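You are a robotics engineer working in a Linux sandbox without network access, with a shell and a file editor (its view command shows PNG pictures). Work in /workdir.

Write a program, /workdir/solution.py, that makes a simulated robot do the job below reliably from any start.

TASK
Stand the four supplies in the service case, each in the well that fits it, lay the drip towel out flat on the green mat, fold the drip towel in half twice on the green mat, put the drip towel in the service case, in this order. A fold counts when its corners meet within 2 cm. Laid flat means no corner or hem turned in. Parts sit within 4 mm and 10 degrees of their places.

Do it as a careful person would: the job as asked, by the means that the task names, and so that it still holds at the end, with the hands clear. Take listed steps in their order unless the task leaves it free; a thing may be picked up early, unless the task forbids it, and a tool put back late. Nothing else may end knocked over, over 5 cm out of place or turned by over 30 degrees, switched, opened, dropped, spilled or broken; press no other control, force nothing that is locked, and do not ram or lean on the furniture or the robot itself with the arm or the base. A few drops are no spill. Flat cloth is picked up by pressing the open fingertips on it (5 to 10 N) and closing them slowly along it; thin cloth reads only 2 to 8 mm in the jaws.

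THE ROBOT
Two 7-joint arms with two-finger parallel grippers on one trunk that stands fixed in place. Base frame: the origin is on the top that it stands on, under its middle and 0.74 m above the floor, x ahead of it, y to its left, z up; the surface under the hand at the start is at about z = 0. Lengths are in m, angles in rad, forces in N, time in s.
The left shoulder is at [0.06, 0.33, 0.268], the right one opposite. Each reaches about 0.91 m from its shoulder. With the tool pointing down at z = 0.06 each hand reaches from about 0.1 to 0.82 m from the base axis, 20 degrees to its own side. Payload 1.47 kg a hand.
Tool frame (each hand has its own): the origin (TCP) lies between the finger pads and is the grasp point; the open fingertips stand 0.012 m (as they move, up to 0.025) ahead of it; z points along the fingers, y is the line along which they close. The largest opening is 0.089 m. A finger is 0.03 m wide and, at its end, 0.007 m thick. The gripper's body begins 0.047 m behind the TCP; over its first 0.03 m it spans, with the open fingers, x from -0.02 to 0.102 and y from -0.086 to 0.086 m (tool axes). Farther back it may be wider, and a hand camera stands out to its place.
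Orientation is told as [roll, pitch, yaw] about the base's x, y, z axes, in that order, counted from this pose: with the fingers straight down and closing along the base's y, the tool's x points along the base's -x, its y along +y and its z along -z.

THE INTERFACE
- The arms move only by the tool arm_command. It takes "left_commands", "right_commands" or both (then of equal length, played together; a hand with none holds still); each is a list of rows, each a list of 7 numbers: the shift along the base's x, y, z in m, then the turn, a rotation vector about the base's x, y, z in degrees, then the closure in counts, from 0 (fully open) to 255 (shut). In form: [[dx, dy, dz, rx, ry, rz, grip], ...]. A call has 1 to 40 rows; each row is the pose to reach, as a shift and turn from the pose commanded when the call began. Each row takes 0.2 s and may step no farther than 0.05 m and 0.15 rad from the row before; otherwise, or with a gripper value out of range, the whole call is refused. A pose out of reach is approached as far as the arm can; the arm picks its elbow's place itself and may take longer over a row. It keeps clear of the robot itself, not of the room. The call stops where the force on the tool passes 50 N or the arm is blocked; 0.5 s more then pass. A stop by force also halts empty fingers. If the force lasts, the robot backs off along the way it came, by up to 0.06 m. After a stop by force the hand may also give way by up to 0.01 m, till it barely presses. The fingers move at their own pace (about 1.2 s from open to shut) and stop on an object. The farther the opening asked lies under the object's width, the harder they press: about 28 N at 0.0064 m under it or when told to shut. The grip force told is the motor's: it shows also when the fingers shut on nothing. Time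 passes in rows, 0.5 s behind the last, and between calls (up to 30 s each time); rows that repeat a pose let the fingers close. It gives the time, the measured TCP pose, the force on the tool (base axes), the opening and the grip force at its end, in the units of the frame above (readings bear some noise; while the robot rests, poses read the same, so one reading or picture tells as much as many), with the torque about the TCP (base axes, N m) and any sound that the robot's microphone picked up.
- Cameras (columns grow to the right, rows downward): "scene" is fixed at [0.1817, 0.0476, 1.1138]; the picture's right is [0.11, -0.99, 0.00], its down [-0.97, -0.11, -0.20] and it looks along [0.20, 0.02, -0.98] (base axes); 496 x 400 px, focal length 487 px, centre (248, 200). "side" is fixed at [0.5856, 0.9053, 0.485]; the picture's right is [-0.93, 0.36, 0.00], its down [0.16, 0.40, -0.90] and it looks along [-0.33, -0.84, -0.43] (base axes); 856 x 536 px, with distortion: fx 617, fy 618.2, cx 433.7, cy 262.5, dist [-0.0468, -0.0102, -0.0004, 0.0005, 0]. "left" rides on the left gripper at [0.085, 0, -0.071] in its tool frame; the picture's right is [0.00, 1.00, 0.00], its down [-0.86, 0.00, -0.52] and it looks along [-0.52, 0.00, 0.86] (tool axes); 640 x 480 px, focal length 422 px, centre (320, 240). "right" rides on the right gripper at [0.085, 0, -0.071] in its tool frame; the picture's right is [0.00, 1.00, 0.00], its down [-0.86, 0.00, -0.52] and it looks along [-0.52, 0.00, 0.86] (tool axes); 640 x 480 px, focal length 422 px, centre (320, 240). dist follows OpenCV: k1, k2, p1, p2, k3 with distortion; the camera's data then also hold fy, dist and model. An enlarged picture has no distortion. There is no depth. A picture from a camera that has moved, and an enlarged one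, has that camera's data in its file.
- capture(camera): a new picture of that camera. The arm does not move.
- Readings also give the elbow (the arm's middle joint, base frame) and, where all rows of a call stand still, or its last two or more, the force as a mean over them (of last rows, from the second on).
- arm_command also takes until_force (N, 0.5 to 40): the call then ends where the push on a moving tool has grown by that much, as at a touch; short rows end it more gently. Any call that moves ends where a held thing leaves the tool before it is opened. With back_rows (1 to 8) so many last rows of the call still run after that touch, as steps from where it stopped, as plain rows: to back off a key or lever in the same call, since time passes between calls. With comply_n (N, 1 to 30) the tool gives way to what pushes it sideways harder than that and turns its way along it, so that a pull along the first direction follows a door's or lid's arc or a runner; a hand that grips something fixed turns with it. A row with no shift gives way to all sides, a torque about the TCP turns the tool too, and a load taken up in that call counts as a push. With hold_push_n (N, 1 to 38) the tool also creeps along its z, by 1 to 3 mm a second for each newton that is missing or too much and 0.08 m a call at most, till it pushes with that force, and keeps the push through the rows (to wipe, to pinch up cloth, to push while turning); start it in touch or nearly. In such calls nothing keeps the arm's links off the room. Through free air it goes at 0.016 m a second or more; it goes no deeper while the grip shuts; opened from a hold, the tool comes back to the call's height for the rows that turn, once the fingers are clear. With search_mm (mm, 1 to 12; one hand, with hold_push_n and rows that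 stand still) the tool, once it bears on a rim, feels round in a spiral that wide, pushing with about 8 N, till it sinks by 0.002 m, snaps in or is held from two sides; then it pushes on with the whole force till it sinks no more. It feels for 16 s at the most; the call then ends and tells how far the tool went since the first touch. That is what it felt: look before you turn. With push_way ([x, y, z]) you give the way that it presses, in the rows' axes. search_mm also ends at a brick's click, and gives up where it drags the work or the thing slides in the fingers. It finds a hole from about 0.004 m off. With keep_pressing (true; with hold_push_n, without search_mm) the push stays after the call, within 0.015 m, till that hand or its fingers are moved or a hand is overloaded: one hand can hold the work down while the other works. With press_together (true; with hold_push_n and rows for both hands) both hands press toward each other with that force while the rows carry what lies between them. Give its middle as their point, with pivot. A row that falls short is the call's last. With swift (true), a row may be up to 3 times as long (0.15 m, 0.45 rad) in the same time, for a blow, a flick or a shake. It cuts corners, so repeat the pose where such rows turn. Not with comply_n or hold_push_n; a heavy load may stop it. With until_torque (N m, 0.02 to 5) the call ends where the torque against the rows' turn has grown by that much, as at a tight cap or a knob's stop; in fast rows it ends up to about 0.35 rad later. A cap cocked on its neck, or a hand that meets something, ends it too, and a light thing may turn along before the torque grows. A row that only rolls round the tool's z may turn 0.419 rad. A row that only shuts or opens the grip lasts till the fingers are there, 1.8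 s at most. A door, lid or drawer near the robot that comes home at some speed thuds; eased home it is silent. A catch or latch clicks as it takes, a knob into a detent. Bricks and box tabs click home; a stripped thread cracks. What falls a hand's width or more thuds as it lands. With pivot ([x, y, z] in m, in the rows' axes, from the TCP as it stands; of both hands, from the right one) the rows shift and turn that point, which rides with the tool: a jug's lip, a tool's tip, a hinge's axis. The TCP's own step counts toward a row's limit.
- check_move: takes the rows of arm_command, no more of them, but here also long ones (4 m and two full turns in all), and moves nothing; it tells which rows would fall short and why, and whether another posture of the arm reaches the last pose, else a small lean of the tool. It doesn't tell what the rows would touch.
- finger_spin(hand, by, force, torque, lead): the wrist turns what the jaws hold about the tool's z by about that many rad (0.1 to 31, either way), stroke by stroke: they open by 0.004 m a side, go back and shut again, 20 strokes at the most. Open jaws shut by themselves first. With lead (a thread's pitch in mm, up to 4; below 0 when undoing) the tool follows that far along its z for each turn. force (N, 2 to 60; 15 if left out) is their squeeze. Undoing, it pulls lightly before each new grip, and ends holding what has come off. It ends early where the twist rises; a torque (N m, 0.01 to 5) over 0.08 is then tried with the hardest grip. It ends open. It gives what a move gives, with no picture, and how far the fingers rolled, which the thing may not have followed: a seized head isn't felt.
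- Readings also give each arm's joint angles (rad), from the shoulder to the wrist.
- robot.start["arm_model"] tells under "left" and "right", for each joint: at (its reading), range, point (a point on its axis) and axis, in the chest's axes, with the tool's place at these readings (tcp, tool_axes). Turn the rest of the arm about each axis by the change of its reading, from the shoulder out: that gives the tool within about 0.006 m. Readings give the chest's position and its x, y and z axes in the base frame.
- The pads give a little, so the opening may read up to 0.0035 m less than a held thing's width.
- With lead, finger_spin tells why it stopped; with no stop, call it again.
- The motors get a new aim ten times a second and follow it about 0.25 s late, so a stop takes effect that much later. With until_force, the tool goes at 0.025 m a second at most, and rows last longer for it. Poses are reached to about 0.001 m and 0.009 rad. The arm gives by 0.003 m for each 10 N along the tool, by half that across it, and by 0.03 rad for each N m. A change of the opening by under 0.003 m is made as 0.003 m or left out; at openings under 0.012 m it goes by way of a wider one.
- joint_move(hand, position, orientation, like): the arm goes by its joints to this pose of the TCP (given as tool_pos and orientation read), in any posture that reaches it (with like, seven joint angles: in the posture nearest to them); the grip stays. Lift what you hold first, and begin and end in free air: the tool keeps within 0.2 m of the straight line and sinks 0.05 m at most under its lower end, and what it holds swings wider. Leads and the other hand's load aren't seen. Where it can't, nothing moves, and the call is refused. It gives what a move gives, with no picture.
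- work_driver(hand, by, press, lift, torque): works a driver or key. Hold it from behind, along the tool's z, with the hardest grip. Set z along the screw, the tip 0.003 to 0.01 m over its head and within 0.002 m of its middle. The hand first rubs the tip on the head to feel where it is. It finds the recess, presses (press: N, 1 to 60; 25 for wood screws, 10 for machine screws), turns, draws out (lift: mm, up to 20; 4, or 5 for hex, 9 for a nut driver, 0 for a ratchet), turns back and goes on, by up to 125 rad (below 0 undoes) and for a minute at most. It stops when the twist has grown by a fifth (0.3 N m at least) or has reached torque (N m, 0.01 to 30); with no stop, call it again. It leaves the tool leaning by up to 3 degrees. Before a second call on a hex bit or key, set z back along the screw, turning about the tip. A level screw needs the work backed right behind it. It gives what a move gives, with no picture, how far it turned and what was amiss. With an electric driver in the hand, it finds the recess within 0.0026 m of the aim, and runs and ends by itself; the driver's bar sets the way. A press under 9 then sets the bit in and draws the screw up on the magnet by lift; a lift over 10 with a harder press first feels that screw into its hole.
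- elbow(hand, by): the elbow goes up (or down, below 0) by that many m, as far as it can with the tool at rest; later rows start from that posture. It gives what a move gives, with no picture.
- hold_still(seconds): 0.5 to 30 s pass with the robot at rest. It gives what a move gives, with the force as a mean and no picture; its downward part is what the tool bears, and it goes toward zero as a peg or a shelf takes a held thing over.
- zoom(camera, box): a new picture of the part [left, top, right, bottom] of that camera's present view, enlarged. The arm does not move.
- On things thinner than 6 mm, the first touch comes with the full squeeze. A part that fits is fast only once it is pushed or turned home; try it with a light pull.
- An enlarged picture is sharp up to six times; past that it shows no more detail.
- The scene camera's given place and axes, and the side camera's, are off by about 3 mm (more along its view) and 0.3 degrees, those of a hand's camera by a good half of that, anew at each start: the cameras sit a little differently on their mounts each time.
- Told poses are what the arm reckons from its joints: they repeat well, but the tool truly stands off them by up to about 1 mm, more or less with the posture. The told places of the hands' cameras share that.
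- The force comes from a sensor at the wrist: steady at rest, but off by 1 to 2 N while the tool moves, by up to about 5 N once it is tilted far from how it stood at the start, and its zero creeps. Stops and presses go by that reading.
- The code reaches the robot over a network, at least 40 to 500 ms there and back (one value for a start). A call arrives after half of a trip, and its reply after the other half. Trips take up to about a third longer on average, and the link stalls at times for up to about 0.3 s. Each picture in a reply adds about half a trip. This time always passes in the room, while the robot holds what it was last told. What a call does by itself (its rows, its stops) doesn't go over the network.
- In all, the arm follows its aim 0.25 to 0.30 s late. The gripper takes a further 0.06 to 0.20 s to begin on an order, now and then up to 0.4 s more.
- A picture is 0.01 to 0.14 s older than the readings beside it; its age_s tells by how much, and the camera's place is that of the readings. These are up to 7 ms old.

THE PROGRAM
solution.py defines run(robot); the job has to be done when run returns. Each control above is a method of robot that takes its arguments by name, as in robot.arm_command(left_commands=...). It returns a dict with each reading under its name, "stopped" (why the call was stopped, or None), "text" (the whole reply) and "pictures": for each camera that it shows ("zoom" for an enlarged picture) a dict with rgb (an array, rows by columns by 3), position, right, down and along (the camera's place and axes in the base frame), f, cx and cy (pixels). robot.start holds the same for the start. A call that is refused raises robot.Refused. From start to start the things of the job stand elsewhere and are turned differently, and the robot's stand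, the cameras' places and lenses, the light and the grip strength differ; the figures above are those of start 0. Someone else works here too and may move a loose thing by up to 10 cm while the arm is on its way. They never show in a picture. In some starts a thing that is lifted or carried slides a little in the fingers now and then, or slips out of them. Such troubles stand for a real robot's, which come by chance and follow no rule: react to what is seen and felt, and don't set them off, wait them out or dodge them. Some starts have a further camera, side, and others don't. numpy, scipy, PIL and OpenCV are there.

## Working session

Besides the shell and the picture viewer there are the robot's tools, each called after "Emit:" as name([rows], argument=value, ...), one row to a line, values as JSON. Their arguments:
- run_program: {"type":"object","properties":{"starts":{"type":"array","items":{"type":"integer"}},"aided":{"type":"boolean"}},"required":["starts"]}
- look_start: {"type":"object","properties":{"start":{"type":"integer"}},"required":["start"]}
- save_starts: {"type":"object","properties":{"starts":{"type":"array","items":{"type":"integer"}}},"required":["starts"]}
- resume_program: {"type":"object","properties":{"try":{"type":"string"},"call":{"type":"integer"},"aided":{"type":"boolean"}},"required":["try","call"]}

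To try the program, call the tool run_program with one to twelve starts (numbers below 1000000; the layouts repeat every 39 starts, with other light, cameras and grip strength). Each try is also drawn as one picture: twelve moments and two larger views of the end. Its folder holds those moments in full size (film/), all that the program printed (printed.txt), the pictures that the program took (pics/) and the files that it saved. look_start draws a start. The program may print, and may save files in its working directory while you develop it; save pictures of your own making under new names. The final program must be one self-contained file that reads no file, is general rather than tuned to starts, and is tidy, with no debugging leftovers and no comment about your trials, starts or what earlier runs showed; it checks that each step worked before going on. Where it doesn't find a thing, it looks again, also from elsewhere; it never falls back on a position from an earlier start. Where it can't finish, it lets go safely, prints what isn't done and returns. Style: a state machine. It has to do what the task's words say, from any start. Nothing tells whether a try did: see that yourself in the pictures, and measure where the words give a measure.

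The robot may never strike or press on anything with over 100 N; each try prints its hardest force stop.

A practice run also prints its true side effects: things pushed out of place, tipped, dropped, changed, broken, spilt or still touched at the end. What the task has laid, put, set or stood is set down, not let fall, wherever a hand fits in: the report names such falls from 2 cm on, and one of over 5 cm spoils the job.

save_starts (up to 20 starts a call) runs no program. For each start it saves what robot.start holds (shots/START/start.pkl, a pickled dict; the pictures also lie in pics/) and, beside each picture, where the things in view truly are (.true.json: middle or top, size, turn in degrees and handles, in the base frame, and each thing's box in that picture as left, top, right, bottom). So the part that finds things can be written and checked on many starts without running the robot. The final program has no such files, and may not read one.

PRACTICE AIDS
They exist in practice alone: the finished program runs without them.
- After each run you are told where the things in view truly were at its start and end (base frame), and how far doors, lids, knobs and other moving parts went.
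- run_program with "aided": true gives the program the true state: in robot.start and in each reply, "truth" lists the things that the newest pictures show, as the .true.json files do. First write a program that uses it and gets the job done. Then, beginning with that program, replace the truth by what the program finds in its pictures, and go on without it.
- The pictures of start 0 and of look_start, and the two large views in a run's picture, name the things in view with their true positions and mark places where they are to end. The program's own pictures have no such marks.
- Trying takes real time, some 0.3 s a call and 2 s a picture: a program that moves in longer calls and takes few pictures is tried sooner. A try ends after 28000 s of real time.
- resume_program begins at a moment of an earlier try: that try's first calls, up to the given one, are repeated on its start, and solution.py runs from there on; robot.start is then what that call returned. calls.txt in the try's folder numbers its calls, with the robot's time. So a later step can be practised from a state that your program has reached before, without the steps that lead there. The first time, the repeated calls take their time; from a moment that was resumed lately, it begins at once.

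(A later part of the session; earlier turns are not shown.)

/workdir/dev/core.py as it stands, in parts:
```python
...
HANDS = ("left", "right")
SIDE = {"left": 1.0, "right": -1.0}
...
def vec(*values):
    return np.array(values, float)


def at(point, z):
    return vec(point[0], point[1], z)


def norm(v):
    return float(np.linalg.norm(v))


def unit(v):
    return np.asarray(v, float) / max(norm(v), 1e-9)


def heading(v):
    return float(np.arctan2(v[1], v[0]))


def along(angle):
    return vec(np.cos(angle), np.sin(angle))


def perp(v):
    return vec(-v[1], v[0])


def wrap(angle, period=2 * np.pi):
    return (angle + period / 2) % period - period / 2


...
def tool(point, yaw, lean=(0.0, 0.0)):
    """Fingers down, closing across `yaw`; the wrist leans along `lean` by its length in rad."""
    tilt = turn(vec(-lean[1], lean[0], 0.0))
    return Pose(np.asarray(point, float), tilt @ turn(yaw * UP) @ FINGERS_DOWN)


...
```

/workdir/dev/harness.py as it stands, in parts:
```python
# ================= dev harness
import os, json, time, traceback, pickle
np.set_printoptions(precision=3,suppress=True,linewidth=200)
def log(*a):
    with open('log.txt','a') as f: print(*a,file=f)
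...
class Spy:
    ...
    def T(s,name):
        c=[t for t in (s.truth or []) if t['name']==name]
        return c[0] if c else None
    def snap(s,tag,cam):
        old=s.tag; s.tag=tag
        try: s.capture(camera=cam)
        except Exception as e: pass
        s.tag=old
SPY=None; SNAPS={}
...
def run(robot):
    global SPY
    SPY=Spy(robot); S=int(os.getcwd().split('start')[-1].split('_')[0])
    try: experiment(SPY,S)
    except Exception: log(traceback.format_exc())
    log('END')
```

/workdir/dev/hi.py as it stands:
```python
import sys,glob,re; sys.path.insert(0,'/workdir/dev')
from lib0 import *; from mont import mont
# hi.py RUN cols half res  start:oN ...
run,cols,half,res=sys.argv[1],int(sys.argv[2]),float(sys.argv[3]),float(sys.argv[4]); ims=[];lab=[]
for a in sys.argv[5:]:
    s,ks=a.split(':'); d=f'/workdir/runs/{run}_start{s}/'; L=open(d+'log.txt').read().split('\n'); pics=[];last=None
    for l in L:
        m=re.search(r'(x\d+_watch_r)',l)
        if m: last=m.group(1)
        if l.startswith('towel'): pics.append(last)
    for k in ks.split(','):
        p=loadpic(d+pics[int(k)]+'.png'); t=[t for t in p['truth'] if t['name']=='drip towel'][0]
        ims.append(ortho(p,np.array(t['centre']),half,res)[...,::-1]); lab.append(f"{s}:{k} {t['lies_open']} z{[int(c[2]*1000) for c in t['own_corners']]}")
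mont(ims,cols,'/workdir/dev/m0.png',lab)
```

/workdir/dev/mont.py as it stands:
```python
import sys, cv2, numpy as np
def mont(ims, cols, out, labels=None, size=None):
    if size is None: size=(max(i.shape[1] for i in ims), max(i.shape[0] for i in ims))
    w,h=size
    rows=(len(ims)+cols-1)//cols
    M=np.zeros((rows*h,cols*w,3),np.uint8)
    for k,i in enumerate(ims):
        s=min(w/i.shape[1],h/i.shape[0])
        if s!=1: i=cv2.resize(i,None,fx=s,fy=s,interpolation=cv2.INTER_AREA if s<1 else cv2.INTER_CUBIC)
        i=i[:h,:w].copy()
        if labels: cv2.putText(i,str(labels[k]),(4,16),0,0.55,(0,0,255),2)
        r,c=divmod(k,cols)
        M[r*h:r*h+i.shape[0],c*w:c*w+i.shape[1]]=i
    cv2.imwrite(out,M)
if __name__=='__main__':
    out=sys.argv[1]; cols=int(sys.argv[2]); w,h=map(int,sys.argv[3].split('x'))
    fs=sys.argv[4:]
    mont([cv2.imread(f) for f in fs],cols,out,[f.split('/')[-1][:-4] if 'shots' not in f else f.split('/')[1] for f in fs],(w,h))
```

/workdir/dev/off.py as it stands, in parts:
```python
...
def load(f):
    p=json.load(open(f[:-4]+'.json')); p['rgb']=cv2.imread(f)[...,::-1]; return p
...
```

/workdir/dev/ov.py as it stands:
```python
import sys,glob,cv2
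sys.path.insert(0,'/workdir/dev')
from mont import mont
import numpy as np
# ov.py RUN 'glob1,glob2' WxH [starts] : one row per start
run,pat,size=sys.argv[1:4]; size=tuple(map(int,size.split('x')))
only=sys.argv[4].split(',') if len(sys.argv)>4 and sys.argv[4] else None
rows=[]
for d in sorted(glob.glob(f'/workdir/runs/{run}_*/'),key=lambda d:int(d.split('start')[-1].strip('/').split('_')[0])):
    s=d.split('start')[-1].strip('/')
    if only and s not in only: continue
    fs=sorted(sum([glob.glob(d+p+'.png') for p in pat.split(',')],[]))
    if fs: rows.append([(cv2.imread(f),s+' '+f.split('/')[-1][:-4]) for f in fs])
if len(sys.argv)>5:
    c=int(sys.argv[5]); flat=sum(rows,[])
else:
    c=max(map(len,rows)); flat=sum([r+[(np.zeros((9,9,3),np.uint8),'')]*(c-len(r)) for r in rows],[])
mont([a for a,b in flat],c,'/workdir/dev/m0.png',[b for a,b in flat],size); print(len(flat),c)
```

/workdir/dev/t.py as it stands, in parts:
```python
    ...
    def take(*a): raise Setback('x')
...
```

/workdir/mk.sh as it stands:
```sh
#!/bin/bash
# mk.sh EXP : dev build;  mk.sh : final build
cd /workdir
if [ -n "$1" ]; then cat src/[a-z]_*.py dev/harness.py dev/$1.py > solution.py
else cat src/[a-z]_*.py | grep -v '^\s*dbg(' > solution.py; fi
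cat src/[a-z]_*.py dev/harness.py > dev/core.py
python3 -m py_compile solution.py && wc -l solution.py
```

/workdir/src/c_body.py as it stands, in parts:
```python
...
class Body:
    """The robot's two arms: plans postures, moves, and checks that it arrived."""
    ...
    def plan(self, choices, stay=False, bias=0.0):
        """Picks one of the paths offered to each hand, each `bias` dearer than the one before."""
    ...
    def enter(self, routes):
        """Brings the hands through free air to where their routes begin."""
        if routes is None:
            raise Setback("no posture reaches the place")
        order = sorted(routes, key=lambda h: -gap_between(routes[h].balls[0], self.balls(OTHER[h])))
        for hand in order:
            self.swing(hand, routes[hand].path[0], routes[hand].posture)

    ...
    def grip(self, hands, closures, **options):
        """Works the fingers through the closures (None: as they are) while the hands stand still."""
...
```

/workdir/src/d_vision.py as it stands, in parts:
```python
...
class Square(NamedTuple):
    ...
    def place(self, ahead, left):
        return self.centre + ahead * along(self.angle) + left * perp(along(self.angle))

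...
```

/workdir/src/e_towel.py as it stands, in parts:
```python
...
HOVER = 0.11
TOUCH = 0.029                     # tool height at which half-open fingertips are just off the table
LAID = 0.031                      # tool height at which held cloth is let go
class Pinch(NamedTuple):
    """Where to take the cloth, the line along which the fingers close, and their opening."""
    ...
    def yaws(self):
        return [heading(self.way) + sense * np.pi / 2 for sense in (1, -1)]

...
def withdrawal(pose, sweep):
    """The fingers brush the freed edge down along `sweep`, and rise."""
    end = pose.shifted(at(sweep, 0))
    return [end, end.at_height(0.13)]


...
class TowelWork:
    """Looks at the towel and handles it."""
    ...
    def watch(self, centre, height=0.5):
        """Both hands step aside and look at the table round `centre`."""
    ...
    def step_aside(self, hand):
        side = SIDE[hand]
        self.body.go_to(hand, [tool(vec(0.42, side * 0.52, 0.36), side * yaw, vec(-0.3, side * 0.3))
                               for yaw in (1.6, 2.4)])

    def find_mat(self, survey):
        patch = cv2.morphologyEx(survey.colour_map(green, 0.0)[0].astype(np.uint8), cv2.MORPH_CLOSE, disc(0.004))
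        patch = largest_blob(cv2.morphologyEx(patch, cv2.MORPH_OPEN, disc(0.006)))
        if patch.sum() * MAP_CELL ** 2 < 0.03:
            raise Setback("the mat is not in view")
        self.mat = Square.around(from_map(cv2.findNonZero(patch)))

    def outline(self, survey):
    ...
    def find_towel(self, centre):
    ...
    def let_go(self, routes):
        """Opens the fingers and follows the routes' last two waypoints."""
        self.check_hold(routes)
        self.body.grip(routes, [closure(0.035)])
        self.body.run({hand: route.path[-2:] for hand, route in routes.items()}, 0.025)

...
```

View /workdir/start0/pics/000_scene.png

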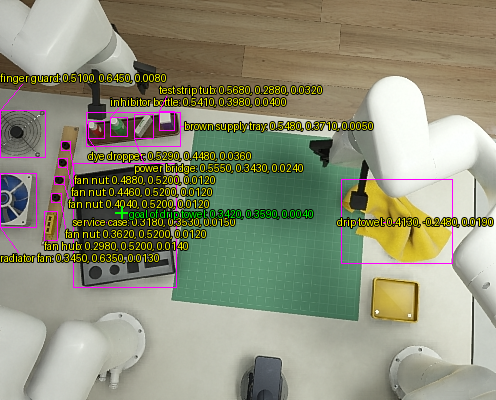

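View /workdir/start0/pics/000_side.png

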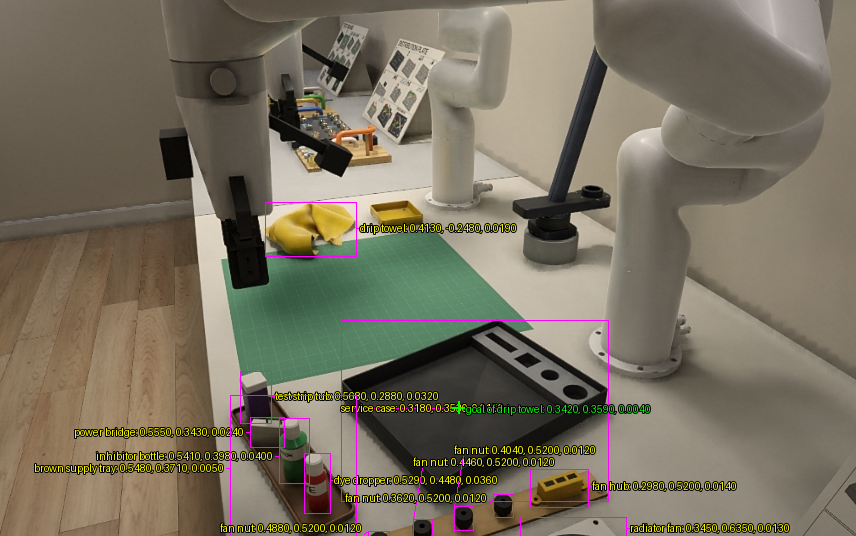

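```bash
cd /workdir && python3 -c "
import json,pickle,numpy as np
for t in json.load(open('shots/0/pics/000_scene.true.json'))['things']:
    if t['name'] in ('drip towel','service case','goal of drip towel','power bridge','dye dropper'): print(t)
d=pickle.load(open('shots/0/start.pkl','rb'))
print(d['arm_model']['left']['range'],d['arm_model']['right']['range']); print(d.keys())
"; for s in 3 16 26 6; do echo == $s; grep -n -B1 '^towel' runs/009_start$s/log.txt | cut -c1-230 | grep -v '^--' | sed 's/^[0-9]*[-:]//' | paste - - ; done; head -5 runs/009_start3/calls.txt | cut -c1-200; ls runs/009_start3 | head -30 | tr '\n' ' '
```

```text
{'name': 'service case', 'centre': [0.318, 0.353, 0.015], 'size': [0.204, 0.256, 0.03], 'yaw': -75.0, 'tilt': 0, 'foot_top_z': [0.0, 0.03], 'box': [73, 163, 176, 287]}
{'name': 'dye dropper', 'centre': [0.529, 0.448, 0.036], 'size': [0.021, 0.021, 0.064], 'yaw': 104.0, 'tilt': 0, 'foot_top_z': [0.004, 0.068], 'box': [88, 121, 104, 138]}
{'name': 'power bridge', 'centre': [0.555, 0.343, 0.024], 'size': [0.052, 0.012, 0.039], 'yaw': 154.0, 'tilt': 0, 'foot_top_z': [0.004, 0.043], 'box': [134, 114, 153, 138]}
{'name': 'drip towel', 'centre': [0.413, -0.248, 0.019], 'corners': [[0.488, -0.264, 0.011], [0.421, -0.136, 0.022], [0.301, -0.282, 0.004], [0.382, -0.396, 0.002]], 'top_z': 0.056, 'own_corners': [[0.484, -0.247, 0.001], [0.403, -0.164, 0.001], [0.355, -0.176, 0.001], [0.382, -0.396, 0.002]], 'lies_open': 0.29, 'box': [341, 179, 452, 263]}
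{'name': 'service case', 'top': [0.342, 0.359, 0.004], 'size': [0.196, 0.199], 'yaw': -75.0}
[[-3.05433, 3.05433], [-2.02458, 2.05949], [-3.05433, 3.05433], [-0.05236, 3.15905], [-3.05433, 3.05433], [-1.65806, 3.10669], [-3.05433, 3.05433]] [[-3.05433, 3.05433], [-2.02458, 2.05949], [-3.05433, 3.05433], [-0.05236, 3.15905], [-3.05433, 3.05433], [-1.65806, 3.10669], [-3.05433, 3.05433]]
dict_keys(['stopped', 'text', 'time_s', 'left_tool_pos', 'left_orientation', 'left_wrist_force', 'left_torque', 'left_width', 'left_grip_force', 'left_joint angles', 'left_elbow', 'right_tool_pos', 'right_orientation', 'right_wrist_force', 'right_torque', 'right_width', 'right_grip_force', 'right_joint angles', 'right_elbow', 'chest position', 'chest axes', 'pictures', 'arm_model'])
== 3
tray 0.9413633 Square(centre=array([ 0.208, -0.322]), angle=np.float64(0.0), size=array([0.095, 0.103]))	towel (0.28, [[0.513, -0.349, 0.001], [0.444, -0.267, 0.001], [0.37, -0.248, 0.001], [0.362, -0.46, 0.001]]) area 0.024 [0.233 0.177]
tray 0.92662364 Square(centre=array([ 0.208, -0.322]), angle=np.float64(0.17453292519943295), size=array([0.095, 0.103]))	towel (0.54, [[0.438, -0.166, 0.001], [0.376, 0.081, 0.001], [0.37, -0.09, 0.019], [0.421, -0.265, 0.002]]) area 0.0506 [0.223 0.313]
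tray 0.93598366 Square(centre=array([ 0.208, -0.322]), angle=np.float64(0.0), size=array([0.095, 0.103]))	towel (0.44, [[0.388, -0.15, 0.001], [0.239, 0.105, 0.001], [0.413, 0.025, 0.003], [0.272, -0.254, 0.001]]) area 0.0411 [0.184 0.344]
tray 0.93956447 Square(centre=array([ 0.208, -0.322]), angle=np.float64(0.17453292519943295), size=array([0.095, 0.103]))	towel (0.48, [[0.433, -0.115, 0.001], [0.253, 0.108, 0.001], [0.425, 0.037, 0.002], [0.295, -0.248, 0.001]]) area 0.0441 [0.191 0.356]
tray 0.94027656 Square(centre=array([ 0.208, -0.322]), angle=np.float64(0.17453292519943295), size=array([0.095, 0.103]))	towel (0.61, [[0.332, -0.183, 0.004], [0.254, 0.088, 0.008], [0.412, 0.1, 0.002], [0.415, -0.215, 0.001]]) area 0.0579 [0.2   0.312]
tray 0.9393788 Square(centre=array([ 0.208, -0.322]), angle=np.float64(0.17453292519943295), size=array([0.095, 0.103]))	towel (0.99, [[0.539, -0.217, 0.001], [0.531, 0.086, 0.015], [0.23, 0.099, 0.01], [0.238, -0.204, 0.018]]) area 0.0966 [0.314 0.319]
tray 0.9433784 Square(centre=array([ 0.208, -0.322]), angle=np.float64(0.17453292519943295), size=array([0.095, 0.103]))	towel (0.97, [[0.57, -0.191, 0.001], [0.544, 0.11, 0.014], [0.247, 0.115, 0.009], [0.27, -0.189, 0.018]]) area 0.0948 [0.311 0.32 ]
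tray 0.9382456 Square(centre=array([ 0.208, -0.322]), angle=np.float64(0.17453292519943295), size=array([0.095, 0.103]))	towel (0.93, [[0.235, -0.206, 0.017], [0.244, 0.101, 0.001], [0.528, 0.093, 0.001], [0.508, -0.211, 0.001]]) area 0.0902 [0.296 0.32 ]
tray 0.9362981 Square(centre=array([ 0.208, -0.322]), angle=np.float64(0.0), size=array([0.095, 0.103]))	towel (0.79, [[0.493, -0.164, 0.001], [0.423, 0.142, 0.006], [0.22, 0.104, 0.006], [0.272, -0.185, 0.002]]) area 0.076 [0.251 0.325]
tray 0.9367785 Square(centre=array([ 0.208, -0.325]), angle=np.float64(0.17453292519943295), size=array([0.095, 0.103]))	towel (0.79, [[0.51, -0.148, 0.001], [0.444, 0.149, 0.008], [0.249, 0.118, 0.007], [0.29, -0.171, 0.002]]) area 0.0754 [0.25  0.318]
== 16
tray 0.9834642 Square(centre=array([ 0.208, -0.37 ]), angle=np.float64(0.0), size=array([0.095, 0.103]))	towel (0.27, [[0.483, -0.433, 0.003], [0.479, -0.313, 0.001], [0.444, -0.293, 0.001], [0.278, -0.435, 0.001]]) area 0.0249 [0.248 0.148]
tray 0.91546685 Square(centre=array([ 0.208, -0.37 ]), angle=np.float64(0.0), size=array([0.095, 0.103]))	towel (0.45, [[0.38, -0.26, 0.002], [0.441, -0.325, 0.001], [0.451, -0.102, 0.001], [0.388, 0.018, 0.001]]) area 0.042 [0.164 0.359]
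tray 0.95437735 Square(centre=array([ 0.208, -0.373]), angle=np.float64(0.0), size=array([0.095, 0.103]))	towel (0.62, [[0.264, -0.193, 0.001], [0.348, -0.3, 0.001], [0.459, -0.007, 0.002], [0.266, 0.047, 0.001]]) area 0.0605 [0.249 0.318]
tray 0.95529675 Square(centre=array([ 0.208, -0.373]), angle=np.float64(0.0), size=array([0.095, 0.103]))	towel (0.98, [[0.538, -0.269, 0.001], [0.239, -0.261, 0.016], [0.236, 0.048, 0.013], [0.539, 0.038, 0.018]]) area 0.0965 [0.316 0.318]
tray 0.95505 Square(centre=array([ 0.208, -0.373]), angle=np.float64(0.0), size=array([0.095, 0.103]))	towel (0.93, [[0.239, -0.261, 0.015], [0.511, -0.269, 0.001], [0.521, 0.046, 0.001], [0.243, 0.048, 0.002]]) area 0.0904 [0.295 0.322]
tray 0.9534022 Square(centre=array([ 0.208, -0.373]), angle=np.float64(0.0), size=array([0.095, 0.103]))	towel (0.93, [[0.252, -0.272, 0.015], [0.519, -0.28, 0.001], [0.531, 0.036, 0.001], [0.252, 0.039, 0.002]]) area 0.0914 [0.296 0.323]
tray 0.95297396 Square(centre=array([ 0.208, -0.373]), angle=np.float64(0.0), size=array([0.095, 0.103]))	towel (0.9, [[0.268, -0.261, 0.014], [0.535, -0.273, 0.001], [0.545, 0.034, 0.001], [0.279, 0.049, 0.002]]) area 0.089 [0.292 0.322]
tray 0.955655 Square(centre=array([ 0.205, -0.373]), angle=np.float64(0.0), size=array([0.095, 0.103]))	towel (0.92, [[0.261, -0.275, 0.009], [0.534, -0.294, 0.001], [0.553, 0.014, 0.001], [0.277, 0.031, 0.002]]) area 0.0905 [0.295 0.32 ]
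tray 0.9552896 Square(centre=array([ 0.205, -0.373]), angle=np.float64(0.0), size=array([0.095, 0.103]))	towel (0.92, [[0.261, -0.275, 0.009], [0.534, -0.294, 0.001], [0.553, 0.014, 0.001], [0.277, 0.031, 0.002]]) area 0.0904 [0.295 0.319]
== 26
tray 0.9625709 Square(centre=array([ 0.211, -0.469]), angle=np.float64(0.0), size=array([0.095, 0.103]))	towel (0.27, [[0.491, -0.537, 0.001], [0.455, -0.426, 0.001], [0.402, -0.398, 0.001], [0.347, -0.609, 0.002]]) area 0.0244 [0.252 0.158]
tray 0.9502858 Square(centre=array([ 0.211, -0.472]), angle=np.float64(0.0), size=array([0.095, 0.103]))	towel (0.5, [[0.452, -0.3, 0.001], [0.407, -0.111, 0.013], [0.295, -0.155, 0.001], [0.463, -0.408, 0.002]]) area 0.0468 [0.205 0.315]
tray 0.96539915 Square(centre=array([ 0.211, -0.472]), angle=np.float64(0.0), size=array([0.095, 0.103]))	towel (0.7, [[0.518, -0.164, 0.002], [0.271, -0.12, 0.001], [0.338, -0.242, 0.001], [0.346, -0.426, 0.002]]) area 0.0671 [0.29  0.311]
tray 0.9645474 Square(centre=array([ 0.211, -0.472]), angle=np.float64(0.0), size=array([0.095, 0.103]))	towel (0.97, [[0.239, -0.05, 0.015], [0.545, -0.054, 0.001], [0.541, -0.363, 0.006], [0.238, -0.36, 0.015]]) area 0.0953 [0.316 0.314]
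tray 0.9683293 Square(centre=array([ 0.211, -0.472]), angle=np.float64(0.0), size=array([0.095, 0.103]))	towel (0.99, [[0.251, -0.041, 0.015], [0.557, -0.039, 0.006], [0.557, -0.349, 0.005], [0.257, -0.351, 0.015]]) area 0.0961 [0.315 0.316]
tray 0.96698403 Square(centre=array([ 0.211, -0.472]), angle=np.float64(0.0), size=array([0.095, 0.103]))	towel (0.95, [[0.561, -0.074, 0.001], [0.279, -0.074, 0.02], [0.216, -0.34, 0.001], [0.51, -0.385, 0.001]]) area 0.0935 [0.314 0.319]
tray 0.9610051 Square(centre=array([ 0.211, -0.472]), angle=np.float64(0.0), size=array([0.095, 0.103]))	towel (0.87, [[0.237, -0.038, 0.004], [0.487, -0.035, 0.01], [0.508, -0.334, 0.015], [0.277, -0.341, 0.003]]) area 0.0839 [0.282 0.315]
tray 0.96283436 Square(centre=array([ 0.211, -0.472]), angle=np.float64(0.0), size=array([0.095, 0.103]))	towel (0.92, [[0.51, -0.049, 0.001], [0.237, -0.06, 0.01], [0.216, -0.349, 0.005], [0.498, -0.364, 0.003]]) area 0.0896 [0.295 0.321]
tray 0.9650314 Square(centre=array([ 0.211, -0.472]), angle=np.float64(0.0), size=array([0.095, 0.103]))	towel (0.2, [[0.459, -0.099, 0.001], [0.512, -0.08, 0.001], [0.596, -0.122, 0.001], [0.605, -0.111, 0.01]]) area 0.0156 [0.164 0.168]
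tray 0.940755 Square(centre=array([ 0.211, -0.472]), angle=np.float64(0.0), size=array([0.095, 0.103]))	towel (0.33, [[0.411, -0.077, 0.014], [0.438, -0.296, 0.019], [0.431, -0.389, 0.001], [0.451, -0.287, 0.017]]) area 0.0296 [0.142 0.325]
== 6
tray 0.9474385 Square(centre=array([ 0.211, -0.271]), angle=np.float64(0.0), size=array([0.095, 0.103]))	towel (0.28, [[0.468, -0.282, 0.001], [0.403, -0.196, 0.001], [0.37, -0.17, 0.001], [0.31, -0.383, 0.004]]) area 0.0247 [0.232 0.165]
tray 0.93304765 Square(centre=array([ 0.211, -0.274]), angle=np.float64(0.17453292519943295), size=array([0.095, 0.103]))	towel (0.5, [[0.474, -0.156, 0.001], [0.386, 0.138, 0.001], [0.302, -0.056, 0.001], [0.358, -0.207, 0.017]]) area 0.0477 [0.207 0.318]
tray 0.92923373 Square(centre=array([ 0.211, -0.274]), angle=np.float64(0.17453292519943295), size=array([0.095, 0.103]))	towel (0.52, [[0.417, -0.15, 0.001], [0.394, 0.159, 0.001], [0.437, -0.017, 0.001], [0.364, -0.218, 0.003]]) area 0.0488 [0.204 0.354]
tray 0.900301 Square(centre=array([ 0.211, -0.274]), angle=np.float64(0.0), size=array([0.095, 0.103]))	towel (0.52, [[0.367, -0.152, 0.007], [0.298, 0.148, 0.001], [0.452, 0.042, 0.002], [0.311, -0.241, 0.001]]) area 0.0495 [0.217 0.343]
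tray 0.94899386 Square(centre=array([ 0.211, -0.271]), angle=np.float64(0.0), size=array([0.095, 0.103]))	towel (0.9, [[0.544, -0.161, 0.004], [0.547, 0.151, 0.001], [0.281, 0.153, 0.004], [0.279, -0.162, 0.005]]) area 0.0872 [0.284 0.317]
tray 0.9449652 Square(centre=array([ 0.211, -0.271]), angle=np.float64(0.0), size=array([0.095, 0.103]))	towel (0.94, [[0.238, -0.161, 0.011], [0.24, 0.152, 0.015], [0.516, 0.154, 0.001], [0.515, -0.162, 0.001]]) area 0.0909 [0.295 0.32 ]
tray 0.945843 Square(centre=array([ 0.211, -0.274]), angle=np.float64(0.17453292519943295), size=array([0.095, 0.103]))	towel (0.86, [[0.517, -0.148, 0.001], [0.494, 0.167, 0.001], [0.275, 0.153, 0.004], [0.281, -0.16, 0.003]]) area 0.0827 [0.267 0.318]
tray 0.9447208 Square(centre=array([ 0.211, -0.271]), angle=np.float64(0.0), size=array([0.095, 0.103]))	towel (0.78, [[0.282, -0.164, 0.004], [0.273, 0.138, 0.003], [0.476, 0.156, 0.001], [0.487, -0.16, 0.001]]) area 0.0752 [0.247 0.32 ]
tray 0.94319403 Square(centre=array([ 0.211, -0.271]), angle=np.float64(0.0), size=array([0.095, 0.103]))	towel (0.86, [[0.499, -0.164, 0.001], [0.5, 0.149, 0.001], [0.277, 0.153, 0.005], [0.276, -0.151, 0.008]]) area 0.0813 [0.267 0.318]
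tray 0.9483236 Square(centre=array([ 0.211, -0.271]), angle=np.float64(0.0), size=array([0.095, 0.103]))	towel (0.76, [[0.274, -0.158, 0.003], [0.275, 0.148, 0.006], [0.456, 0.187, 0.001], [0.489, -0.126, 0.001]]) area 0.0739 [0.244 0.321]
1 2.7 s joint_move
2 5.3 s joint_move
3 5.4 s capture
4 5.7 s capture
5 7.5 s joint_move
calls.txt film film.png log.txt o0.png o1.png o2.png o3.png o4.png o5.png o6.png o7.png o8.png o9.png pics printed.txt solution.py x001_watch_l.json x001_watch_l.png x002_watch_r.json x002_watch_r.png x003_watch_l.json x003_watch_l.png x004_watch_r.json x004_watch_r.png x005_watch_l.json x005_watch_l.png x006_watch_r.json x006_watch_r.png x007_watch_l.json 
```

```bash
cd /workdir && grep -n -B4 '^towel (0.99' runs/009_start3/log.txt | cut -c1-260; grep -n -B4 '^towel (0.98' runs/009_start16/log.txt | cut -c1-200;  grep -n -B4 '^towel (0.99' runs/009_start26/log.txt | cut -c1-200; python3 dev/hi.py 009 3 0.21 0.0008 3:5 16:3 26:4
```

```text
96-  #76 [165.4/537] arm_c1  | l [0.393 0.091 0.389] [0.1  0.83 1.64] F=[ 0.4 -0.4 -0.7] w=0.0888 g=0.0 q=[-1.5  1.   2.2  2.3 -0.1  1.  -0.8] | r [ 0.393 -0.278  0.389] [-0.09  0.83 -1.64] F=[ 0.3 -2.   0.1] w=0.0888 g=0.1 q=[ 1.4 -1.3 -1.   2.2 -0.3  1.4 -0.
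97-  #77 x013_watch_l
98-  #78 x014_watch_r
99-tray 0.9393788 Square(centre=array([ 0.208, -0.322]), angle=np.float64(0.17453292519943295), size=array([0.095, 0.103]))
100:towel (0.99, [[0.539, -0.217, 0.001], [0.531, 0.086, 0.015], [0.23, 0.099, 0.01], [0.238, -0.204, 0.018]]) area 0.0966 [0.314 0.319]
60-  #48 [102.6/301] arm_c1  | l [0.394 0.037 0.389] [0.09 0.83 1.64] F=[-0.4 -0.4 -0.1] w=0.0887 g=0.0 q=[-1.2  1.2  2.1  2.2 -0.6  1.  -0.4] | r [ 0.393 -0.331  0.39 ] [-0.09  0.83 -1.64] F=[-0.2 -0
61-  #49 x009_watch_l
62-  #50 x010_watch_r
63-tray 0.95529675 Square(centre=array([ 0.208, -0.373]), angle=np.float64(0.0), size=array([0.095, 0.103]))
64:towel (0.98, [[0.538, -0.269, 0.001], [0.239, -0.261, 0.016], [0.236, 0.048, 0.013], [0.539, 0.038, 0.018]]) area 0.0965 [0.316 0.318]
81-  #63 [152.2/348] arm_c1  | l [ 0.393 -0.058  0.389] [0.09 0.83 1.64] F=[0.4 0.3 0.3] w=0.0885 g=0.0 q=[ 0.9 -0.3 -0.2  2.1  0.8  0.9 -1.3] | r [ 0.394 -0.427  0.389] [-0.09  0.83 -1.64] F=[-1.4  0
82-  #64 x013_watch_l
83-  #65 x014_watch_r
84-tray 0.9683293 Square(centre=array([ 0.211, -0.472]), angle=np.float64(0.0), size=array([0.095, 0.103]))
85:towel (0.99, [[0.251, -0.041, 0.015], [0.557, -0.039, 0.006], [0.557, -0.349, 0.005], [0.257, -0.351, 0.015]]) area 0.0961 [0.315 0.316]
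```

View /workdir/dev/m0.png

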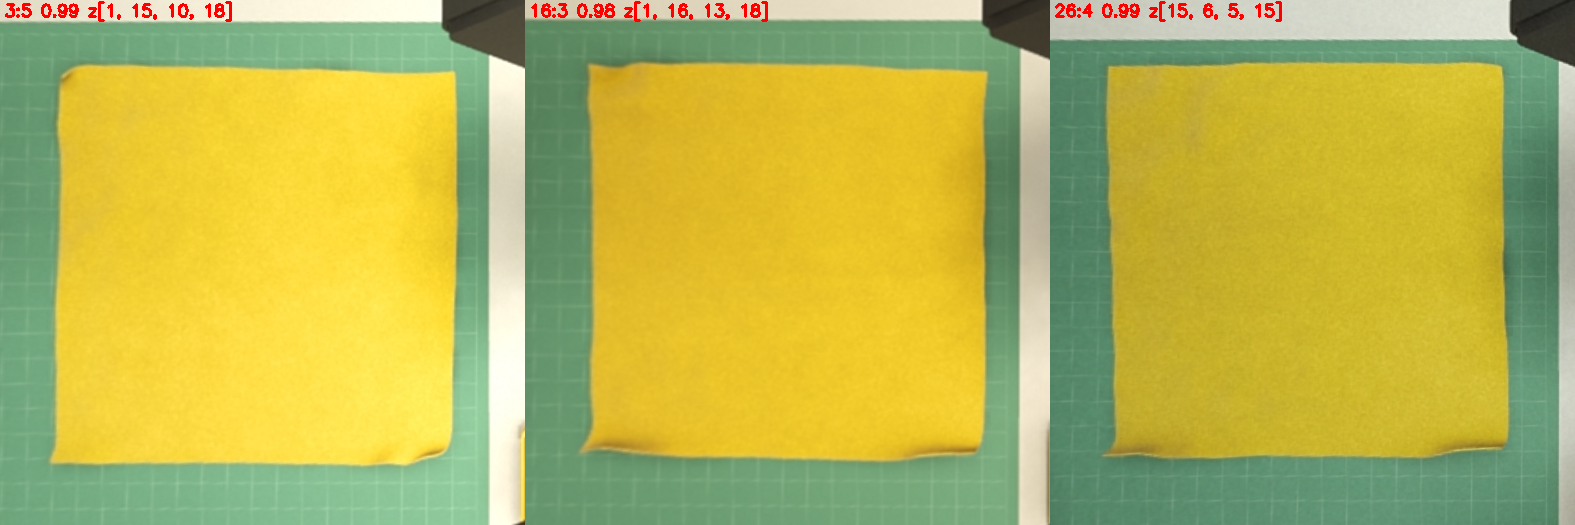

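```bash
cd /workdir && python3 - <<'E'
import re
s=open('dev/harness.py').read()
s=s.replace("""    SPY=Spy(robot); S=int(os.getcwd().split('start')[-1].split('_')[0])
""","""    SPY=Spy(robot); S=int(re.search(r'start(\\d+)',os.getcwd()).group(1))
    if 'arm_model' not in SPY.start:
        st=robot.hold_still(seconds=0.5); st['arm_model']=pickle.load(open(f'/workdir/shots/{S}/start.pkl','rb'))['arm_model']; SPY.start=st
""").replace("import os, json,","import re, os, json,")
open('dev/harness.py','w').write(s)
E
cat > dev/exp3.py <<'E'
def fold_paths(pinches, end, way, depth, extra=0.05):
    line = pinches["left"].point - pinches["right"].point
    swing = wrap(heading(perp(way)) - heading(line), np.pi)
    centre = (pinches["left"].point + pinches["right"].point) / 2
    far = end - (depth+extra)*way
    top = depth + 0.045
    stages = ((centre, top, 0.0), (far, top, 1), (far + 0.6 * (end - far), 0.07, 1), (end, LAID, 1))
    choices = {hand: [] for hand in HANDS}
    for hand, pinch in pinches.items():
        out = SIDE[hand]*unit(line)
        for yaw in pinch.yaws():
            ln = 0.2 if norm(line)<0.2 else 0
            path = [tool(at(pinch.point, z), yaw, ln*out) for z in (HOVER, TOUCH+0.003, 0.07)]
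            for m, z, share in stages:
                o = SIDE[hand] * along(heading(line) + share * swing)
                path.append(tool(at(m + o*norm(line)/2, z), yaw + share * swing, ln*o))
            choices[hand].append(path + withdrawal(path[-1], vec(0,0)))
    return choices
def do_fold(w,pair,end,way,depth):
    b=w.body
    shares = [dict(zip(hands, pair)) for hands in (HANDS, HANDS[::-1])]
    plans = [(*b.plan(fold_paths(share,end,way,depth)), share) for share in shares]
    cost, routes, pinches = min(plans, key=lambda plan: plan[0]); log('fold plan',[p[0] for p in plans])
    w.take(routes,pinches)
    b.run({h:routes[h].path[3:4] for h in HANDS},0.03); SPY.snap('up','side' if HAS_SIDE else 'scene'); log('up',SPY.T('drip towel'))
    b.run({h:routes[h].path[4:7] for h in HANDS},0.03)
    w.let_go(routes)
def experiment(spy,S):
    global HAS_SIDE
    HAS_SIDE='side' in pickle.load(open(f'/workdir/shots/{S}/start.pkl','rb'))['pictures']
    b=Body(spy); w=TowelWork(b); spy.tag='watch'; SNAPS['pinched']=['hands']
    sv=w.watch(vec(0.38,-0.12)); w.find_mat(sv); log('mat',w.mat,spy.T('green mat'))
    o,_=w.outline(sv); log('towel',spy.T('drip towel'),o.box)
    bx=o.box; ax=along(bx.angle)
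    pair=[Pinch(bx.place(0,s*(bx.size[1]/2-0.022)),ax,0.036) for s in (1,-1)]
    do_fold(w,pair,w.mat.place(-0.05,0),vec(-1,0),0.155)
    o=w.find_towel(w.mat.centre); log('towel',spy.T('drip towel'),o.box)
    bx=o.box; ay=perp(along(bx.angle))
    pair=[Pinch(bx.place(s*(bx.size[0]/2-0.02),0),ay,0.04) for s in (1,-1)]
    do_fold(w,pair,w.mat.place(0.03,0.08),vec(0,1),0.155)
    o=w.find_towel(w.mat.centre); log('towel',spy.T('drip towel'),o.box)
E
./mk.sh exp3
```

```text
936 solution.py
```

Emit:
resume_program(try="009_start16", call=48, aided=true)

```text
start 16: the program ran to its end; ended at 166 s after 38 calls; force stops 0; side effects: none; picture: runs/010_start16/film.png
truly, at the start (base frame, m): service case middle [0.355, 0.24, 0.015], turned 90.0 degrees; inhibitor bottle middle [0.527, 0.298, 0.04], turned 90.0 degrees; dye dropper middle [0.527, 0.35, 0.036], turned 90.0 degrees; test strip tub middle [0.528, 0.185, 0.032], turned 90.0 degrees; power bridge middle [0.528, 0.242, 0.024], turned 140.0 degrees; drip towel middle [0.427, -0.384, 0.018], its own corners [[0.483, -0.433, 0.003], [0.479, -0.313, 0.001], [0.444, -0.293, 0.001], [0.278, -0.435, 0.001]], 27% lying open; green mat top [0.37, -0.085, 0.0], turned -90.0 degrees; service case top [0.331, 0.24, 0.004], turned 90.0 degrees; brown supply tray middle [0.528, 0.27, 0.005], turned 90.0 degrees; fan nut middle [0.446, 0.42, 0.012], turned -90.0 degrees; fan nut middle [0.488, 0.42, 0.012], turned -90.0 degrees; fan nut middle [0.404, 0.42, 0.012], turned -90.0 degrees; fan nut middle [0.362, 0.42, 0.012], turned -90.0 degrees; fan hub middle [0.298, 0.42, 0.014], turned 90.0 degrees; radiator fan middle [0.345, 0.535, 0.013], turned 94.0 degrees; finger guard middle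 [0.51, 0.545, 0.008], turned 95.0 degrees
truly, at the end (base frame, m): service case middle [0.355, 0.24, 0.015], turned 90.0 degrees; inhibitor bottle middle [0.527, 0.298, 0.04], turned 90.0 degrees; dye dropper middle [0.527, 0.35, 0.036], turned 90.0 degrees; test strip tub middle [0.528, 0.185, 0.032], turned 90.0 degrees; power bridge middle [0.528, 0.242, 0.024], turned 140.0 degrees; drip towel middle [0.387, -0.053, 0.006], its own corners [[0.464, -0.157, 0.001], [0.448, -0.138, 0.001], [0.413, -0.13, 0.001], [0.411, -0.057, 0.001]], 30% lying open; green mat top [0.37, -0.085, 0.0], turned -90.0 degrees; service case top [0.331, 0.24, 0.004], turned 90.0 degrees; brown supply tray middle [0.528, 0.27, 0.005], turned 90.0 degrees; fan nut middle [0.404, 0.42, 0.012], turned -90.0 degrees; fan nut middle [0.362, 0.42, 0.012], turned -90.0 degrees
```

```bash
cd /workdir && grep -v 'joint\|watch\|^tray' runs/010_start16/log.txt | sed 's/q=\[[^]]*\]//g' | cut -c1-330; python3 dev/ov.py 010 'x*pinched*,x*up*,x*watch_r' 400x300 16 4
```

```text
mat Square(centre=array([ 0.368, -0.087]), angle=np.float64(-0.004184092388623384), size=array([0.421, 0.417])) {'name': 'green mat', 'top': [0.37, -0.085, 0.0], 'size': [0.42, 0.42], 'yaw': -90.0}
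towel {'name': 'drip towel', 'centre': [0.386, -0.11, 0.002], 'corners': [[0.538, -0.269, 0.001], [0.539, 0.038, 0.018], [0.236, 0.048, 0.013], [0.241, -0.264, 0.001]], 'top_z': 0.018, 'own_corners': [[0.538, -0.269, 0.001], [0.239, -0.261, 0.016], [0.236, 0.048, 0.013], [0.539, 0.038, 0.018]], 'lies_open': 0.98} Square(centre=a
fold plan [np.float64(0.6072447001711032), 1000.0]
  #7 [112.0/14] arm_c4  | l [0.387 0.026 0.031] [ 0.   -0.    1.56] F=[ 0.1  0.1 -0.2] w=0.0364 g=0.1  | r [ 0.386 -0.246  0.031] [-0.   -0.   -1.59] F=[ 0.1 -0.4  0. ] w=0.0367 g=0.0   
  #8 [118.6/36] arm_c6 {'hold_push_n': 7.0} | l [0.388 0.025 0.026] [-0.    0.    1.56] F=[-0.7  1.3  8.9] w=0.0027 g=12.8  | r [ 0.385 -0.246  0.026] [-0.    0.   -1.58] F=[-1.3  0.3  8.1] w=0.0024 g=28.1   
  #9 [119.7/41] arm_c2  | l [0.386 0.028 0.067] [-0.    0.    1.56] F=[-0.1 -0.5 -0.4] w=0.0027 g=12.5  | r [ 0.386 -0.246  0.067] [ 0.    0.   -1.58] F=[0.  0.3 0.1] w=0.0024 g=27.3   
pinched ['left', 'right'] {'left': Pinch(point=array([0.388, 0.027]), way=array([ 1.   , -0.007]), opening=0.036), 'right': Pinch(point=array([ 0.386, -0.246]), way=array([ 1.   , -0.007]), opening=0.036)}
  #10 x003_pinched_l
  #11 x004_pinched_r
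  #12 [121.6/54] arm_c5  | l [0.388 0.026 0.199] [0.   0.   1.56] F=[-0.4  0.1 -0.5] w=0.0027 g=12.0  | r [ 0.386 -0.246  0.201] [ 0.   -0.   -1.58] F=[-0.1 -0.2 -0.6] w=0.0024 g=28.1   
  #13 x005_up_s
up {'name': 'drip towel', 'centre': [0.387, -0.111, 0.107], 'corners': [[0.398, -0.268, 0.113], [0.396, 0.046, 0.064], [0.376, 0.048, 0.035], [0.378, -0.265, 0.041]], 'top_z': 0.19, 'own_corners': [[0.39, -0.269, 0.035], [0.378, -0.265, 0.041], [0.376, 0.048, 0.035], [0.406, 0.035, 0.036]], 'lies_open': 0.08}
  #14 [125.5/74] arm_c15  | l [0.319 0.051 0.031] [ 0.   -0.    1.57] F=[ 0.2 -0.2  0.3] w=0.0027 g=12.5  | r [ 0.318 -0.223  0.03 ] [ 0.   -0.   -1.57] F=[ 0.3  0.  -0.2] w=0.0024 g=27.6   
  #15 [126.9/78] arm_c1  | l [0.319 0.051 0.031] [ 0.   -0.    1.57] F=[ 0.  -0.1 -0.5] w=0.0348 g=0.0  | r [ 0.318 -0.223  0.03 ] [ 0.   -0.   -1.57] F=[ 0.1 -0.2 -0.3] w=0.0352 g=0.0   
  #16 [128.6/81] arm_c5  | l [0.318 0.05  0.131] [ 0.   -0.    1.57] F=[0.1 0.  0.4] w=0.0348 g=0.0  | r [ 0.319 -0.223  0.131] [ 0.    0.   -1.57] F=[-0.1  0.  -0.7] w=0.0352 g=0.1   
  #19 [133.8/87] arm_c1  | l [0.393 0.098 0.39 ] [0.1  0.83 1.64] F=[-0.3 -0.1 -0.5] w=0.0887 g=0.1  | r [ 0.393 -0.272  0.389] [-0.09  0.83 -1.64] F=[0.1 0.  0. ] w=0.0884 g=0.1   
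towel {'name': 'drip towel', 'centre': [0.385, -0.087, 0.003], 'corners': [[0.46, -0.246, 0.001], [0.452, 0.073, 0.001], [0.307, 0.07, 0.013], [0.307, -0.246, 0.012]], 'top_z': 0.023, 'own_corners': [[0.46, -0.246, 0.001], [0.443, -0.227, 0.001], [0.452, 0.073, 0.001], [0.456, 0.06, 0.023]], 'lies_open': 0.52} Square(centre=arra
fold plan [1000.0, np.float64(6.802940237170024)]
  #24 [143.3/102] arm_c4  | l [ 0.324 -0.087  0.032] [ 0.   -0.2  -0.01] F=[ 0.  -0.1 -0.2] w=0.0405 g=0.2  | r [ 0.443 -0.086  0.032] [ 0.   -0.2   3.14] F=[-0.1 -0.1  0.2] w=0.0405 g=0.0   
  #25 [147.3/124] arm_c6 {'hold_push_n': 7.0} | l [ 0.326 -0.089  0.031] [-0.01 -0.2  -0.  ] F=[ 0.9 -1.1  6.8] w=0.0041 g=28.1  | r [ 0.443 -0.086  0.03 ] [ 0.   -0.2   3.14] F=[-0.4 -0.7  7.8] w=0.0044 g=28.0   
  #26 [148.4/131] arm_c2  | l [ 0.324 -0.084  0.065] [ 0.  -0.2 -0. ] F=[ 0.1  0.1 -0.5] w=0.0041 g=27.9  | r [ 0.441 -0.087  0.066] [ 0.   -0.2   3.14] F=[-0.4  0.  -0.5] w=0.0044 g=28.4   
pinched ['right', 'left'] {'right': Pinch(point=array([ 0.443, -0.087]), way=array([-0.,  1.]), opening=0.04), 'left': Pinch(point=array([ 0.324, -0.087]), way=array([-0.,  1.]), opening=0.04)}
  #27 x008_pinched_r
  #28 x009_pinched_l
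  #29 [150.3/148] arm_c5  | l [ 0.324 -0.086  0.201] [ 0.   -0.19  0.  ] F=[ 2.6 -0.1  0.2] w=0.0041 g=28.1  | r [ 0.442 -0.087  0.2  ] [-0.   -0.2  -3.14] F=[-2.8 -0.1 -0.4] w=0.0044 g=27.9   
  #30 x010_up_s
up {'name': 'drip towel', 'centre': [0.376, -0.084, 0.115], 'corners': [[0.458, -0.103, 0.062], [0.457, -0.076, 0.158], [0.272, -0.069, 0.084], [0.311, -0.121, 0.034]], 'top_z': 0.189, 'own_corners': [[0.456, -0.103, 0.03], [0.438, -0.089, 0.037], [0.414, -0.094, 0.034], [0.417, -0.061, 0.048]], 'lies_open': 0.09}
  #31 [154.2/184] arm_c15  | l [ 0.34  -0.008  0.033] [-0.01 -0.2  -0.  ] F=[ 3.1 -0.9  4. ] w=0.0041 g=28.5  | r [ 0.459 -0.006  0.032] [-0.   -0.2  -3.14] F=[-3.8 -1.   3. ] w=0.0044 g=27.7   
  #32 [156.5/195] arm_c1  | l [ 0.34  -0.008  0.033] [-0.01 -0.2  -0.  ] F=[-0.1 -0.1  0.4] w=0.0348 g=0.0  | r [ 0.459 -0.005  0.033] [-0.   -0.2  -3.14] F=[-0.2 -0.3  0. ] w=0.0352 g=0.1   
  #33 [158.1/202] arm_c5  | l [ 0.339 -0.007  0.128] [ 0.  -0.2  0. ] F=[0.3 0.1 0. ] w=0.0348 g=0.2  | r [ 0.459 -0.009  0.128] [-0.   -0.2   3.14] F=[ 0.  -0.2 -0.2] w=0.0352 g=0.0   
  #36 [165.9/211] arm_c1  | l [0.393 0.178 0.39 ] [0.11 1.   1.66] F=[-0.4  0.5 -0.1] w=0.0884 g=0.0  | r [ 0.393 -0.271  0.39 ] [-0.1   0.83 -1.64] F=[ 0.   0.1 -0.3] w=0.0887 g=0.0   
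towel {'name': 'drip towel', 'centre': [0.387, -0.053, 0.006], 'corners': [[0.473, 0.004, 0.008], [0.324, 0.037, 0.005], [0.31, -0.144, 0.011], [0.464, -0.157, 0.001]], 'top_z': 0.022, 'own_corners': [[0.464, -0.157, 0.001], [0.448, -0.138, 0.001], [0.413, -0.13, 0.001], [0.411, -0.057, 0.001]], 'lies_open': 0.3} Square(centre=a
END
9 4
```

View /workdir/dev/m0.png

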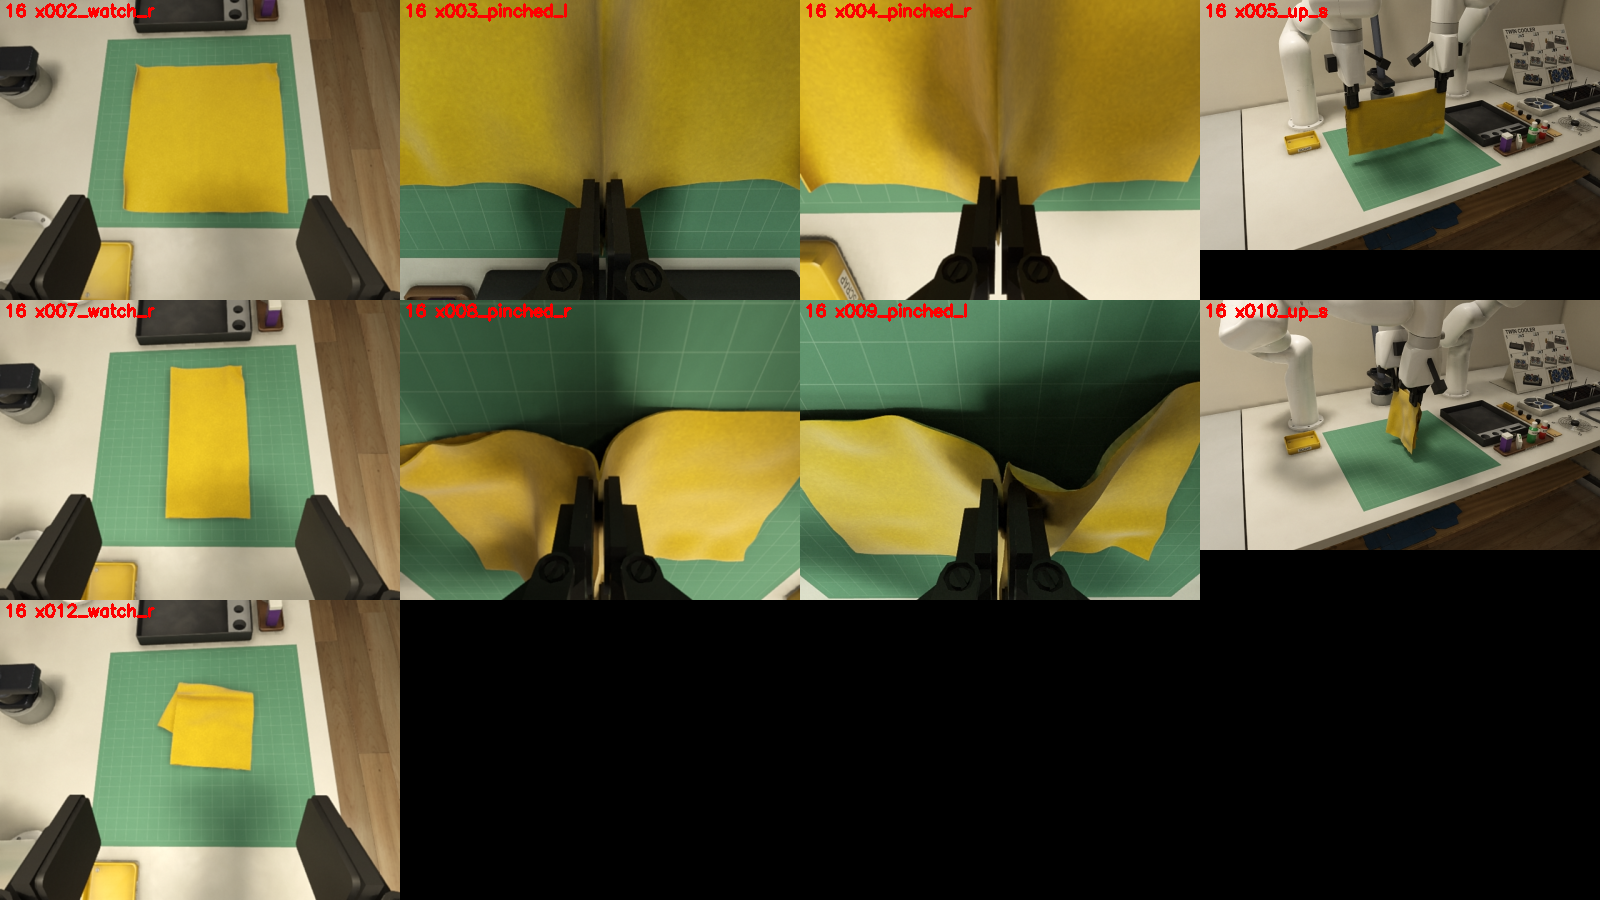

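```bash
cd /workdir && cat > dev/exp4.py <<'E'
exec(open('/workdir/dev/exp3.py').read())
def corners(tag):
    t=SPY.T('drip towel'); C=np.array(t['own_corners']); log(tag,t['lies_open'],'top',t['top_z'],t['own_corners'],'d',[round(norm((C[i]-C[j])[:2]),3) for i,j in ((0,1),(1,2),(2,3),(3,0),(0,2),(1,3))])
def iron(w,h,tip,inward,force):
    b=w.body; paths=[]
    for yaw in Pinch(tip,inward).yaws():
        paths.append([tool(at(tip+0.05*inward,0.1),yaw),tool(at(tip+0.05*inward,0.031),yaw),tool(at(tip+0.008*inward,0.031),yaw),tool(at(tip+0.008*inward,0.1),yaw)])
    c,r=b.plan({h:paths}); b.enter(r); P=r[h].path; b.grips[h]=255
    b.grip([h],[255]); b.run({h:P[1:2]},0.025); b.run({h:P[2:3]},0.012)
    if force: b.grip([h],[None]*4,hold_push_n=force)
    b.run({h:P[3:]}); SPY.snap('iron',h); corners('ironed')
def experiment(spy,S):
    global HAS_SIDE
    HAS_SIDE='side' in pickle.load(open(f'/workdir/shots/{S}/start.pkl','rb'))['pictures']
    b=Body(spy); w=TowelWork(b); spy.tag='watch'; SNAPS['pinched']=['hands']
    sv=w.watch(vec(0.38,-0.12)); w.find_mat(sv)
    o,_=w.outline(sv); corners('start'); bx=o.box
    iron(w,'left',bx.corners()[0]+vec(-.005,-.005),unit(vec(-1,-1)),0)
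    iron(w,'left',bx.corners()[1]+vec(.005,-.005),unit(vec(1,0)),5)
    w.step_aside('left')
    iron(w,'right',bx.corners()[2]+vec(.005,.005),unit(vec(1,1)),15)
    o=w.find_towel(w.mat.centre); corners('flat')
    bx=o.box; ax=along(bx.angle)
    pair=[Pinch(bx.place(0,s*(bx.size[1]/2-0.022)),ax,0.036) for s in (1,-1)]
    do_fold(w,pair,w.mat.place(-0.05,0),vec(-1,0),0.155)
    o=w.find_towel(w.mat.centre); corners('fold1')
    bx=o.box; ay=perp(along(bx.angle))
    pair=[Pinch(bx.place(s,0),ay,0.06) for s in (bx.size[0]/2-0.018,-bx.size[0]/2+0.035)]
    do_fold(w,pair,w.mat.place(0.03,0.08),vec(0,1),0.155)
    o=w.find_towel(w.mat.centre); corners('fold2')
E
./mk.sh exp4; cat > dev/lg.sh <<'E'
#!/bin/bash
# lg.sh RUNDIRGLOB [grep pattern]
for d in /workdir/runs/$1*; do echo "== $(basename $d)"; grep -E "${2:-.}" $d/log.txt | sed 's/q=\[[^]]*\]//g; s/np.float64//g; s/array//g' | cut -c1-${3:-260}; done
E
chmod +x dev/lg.sh
```

```text
925 solution.py
```

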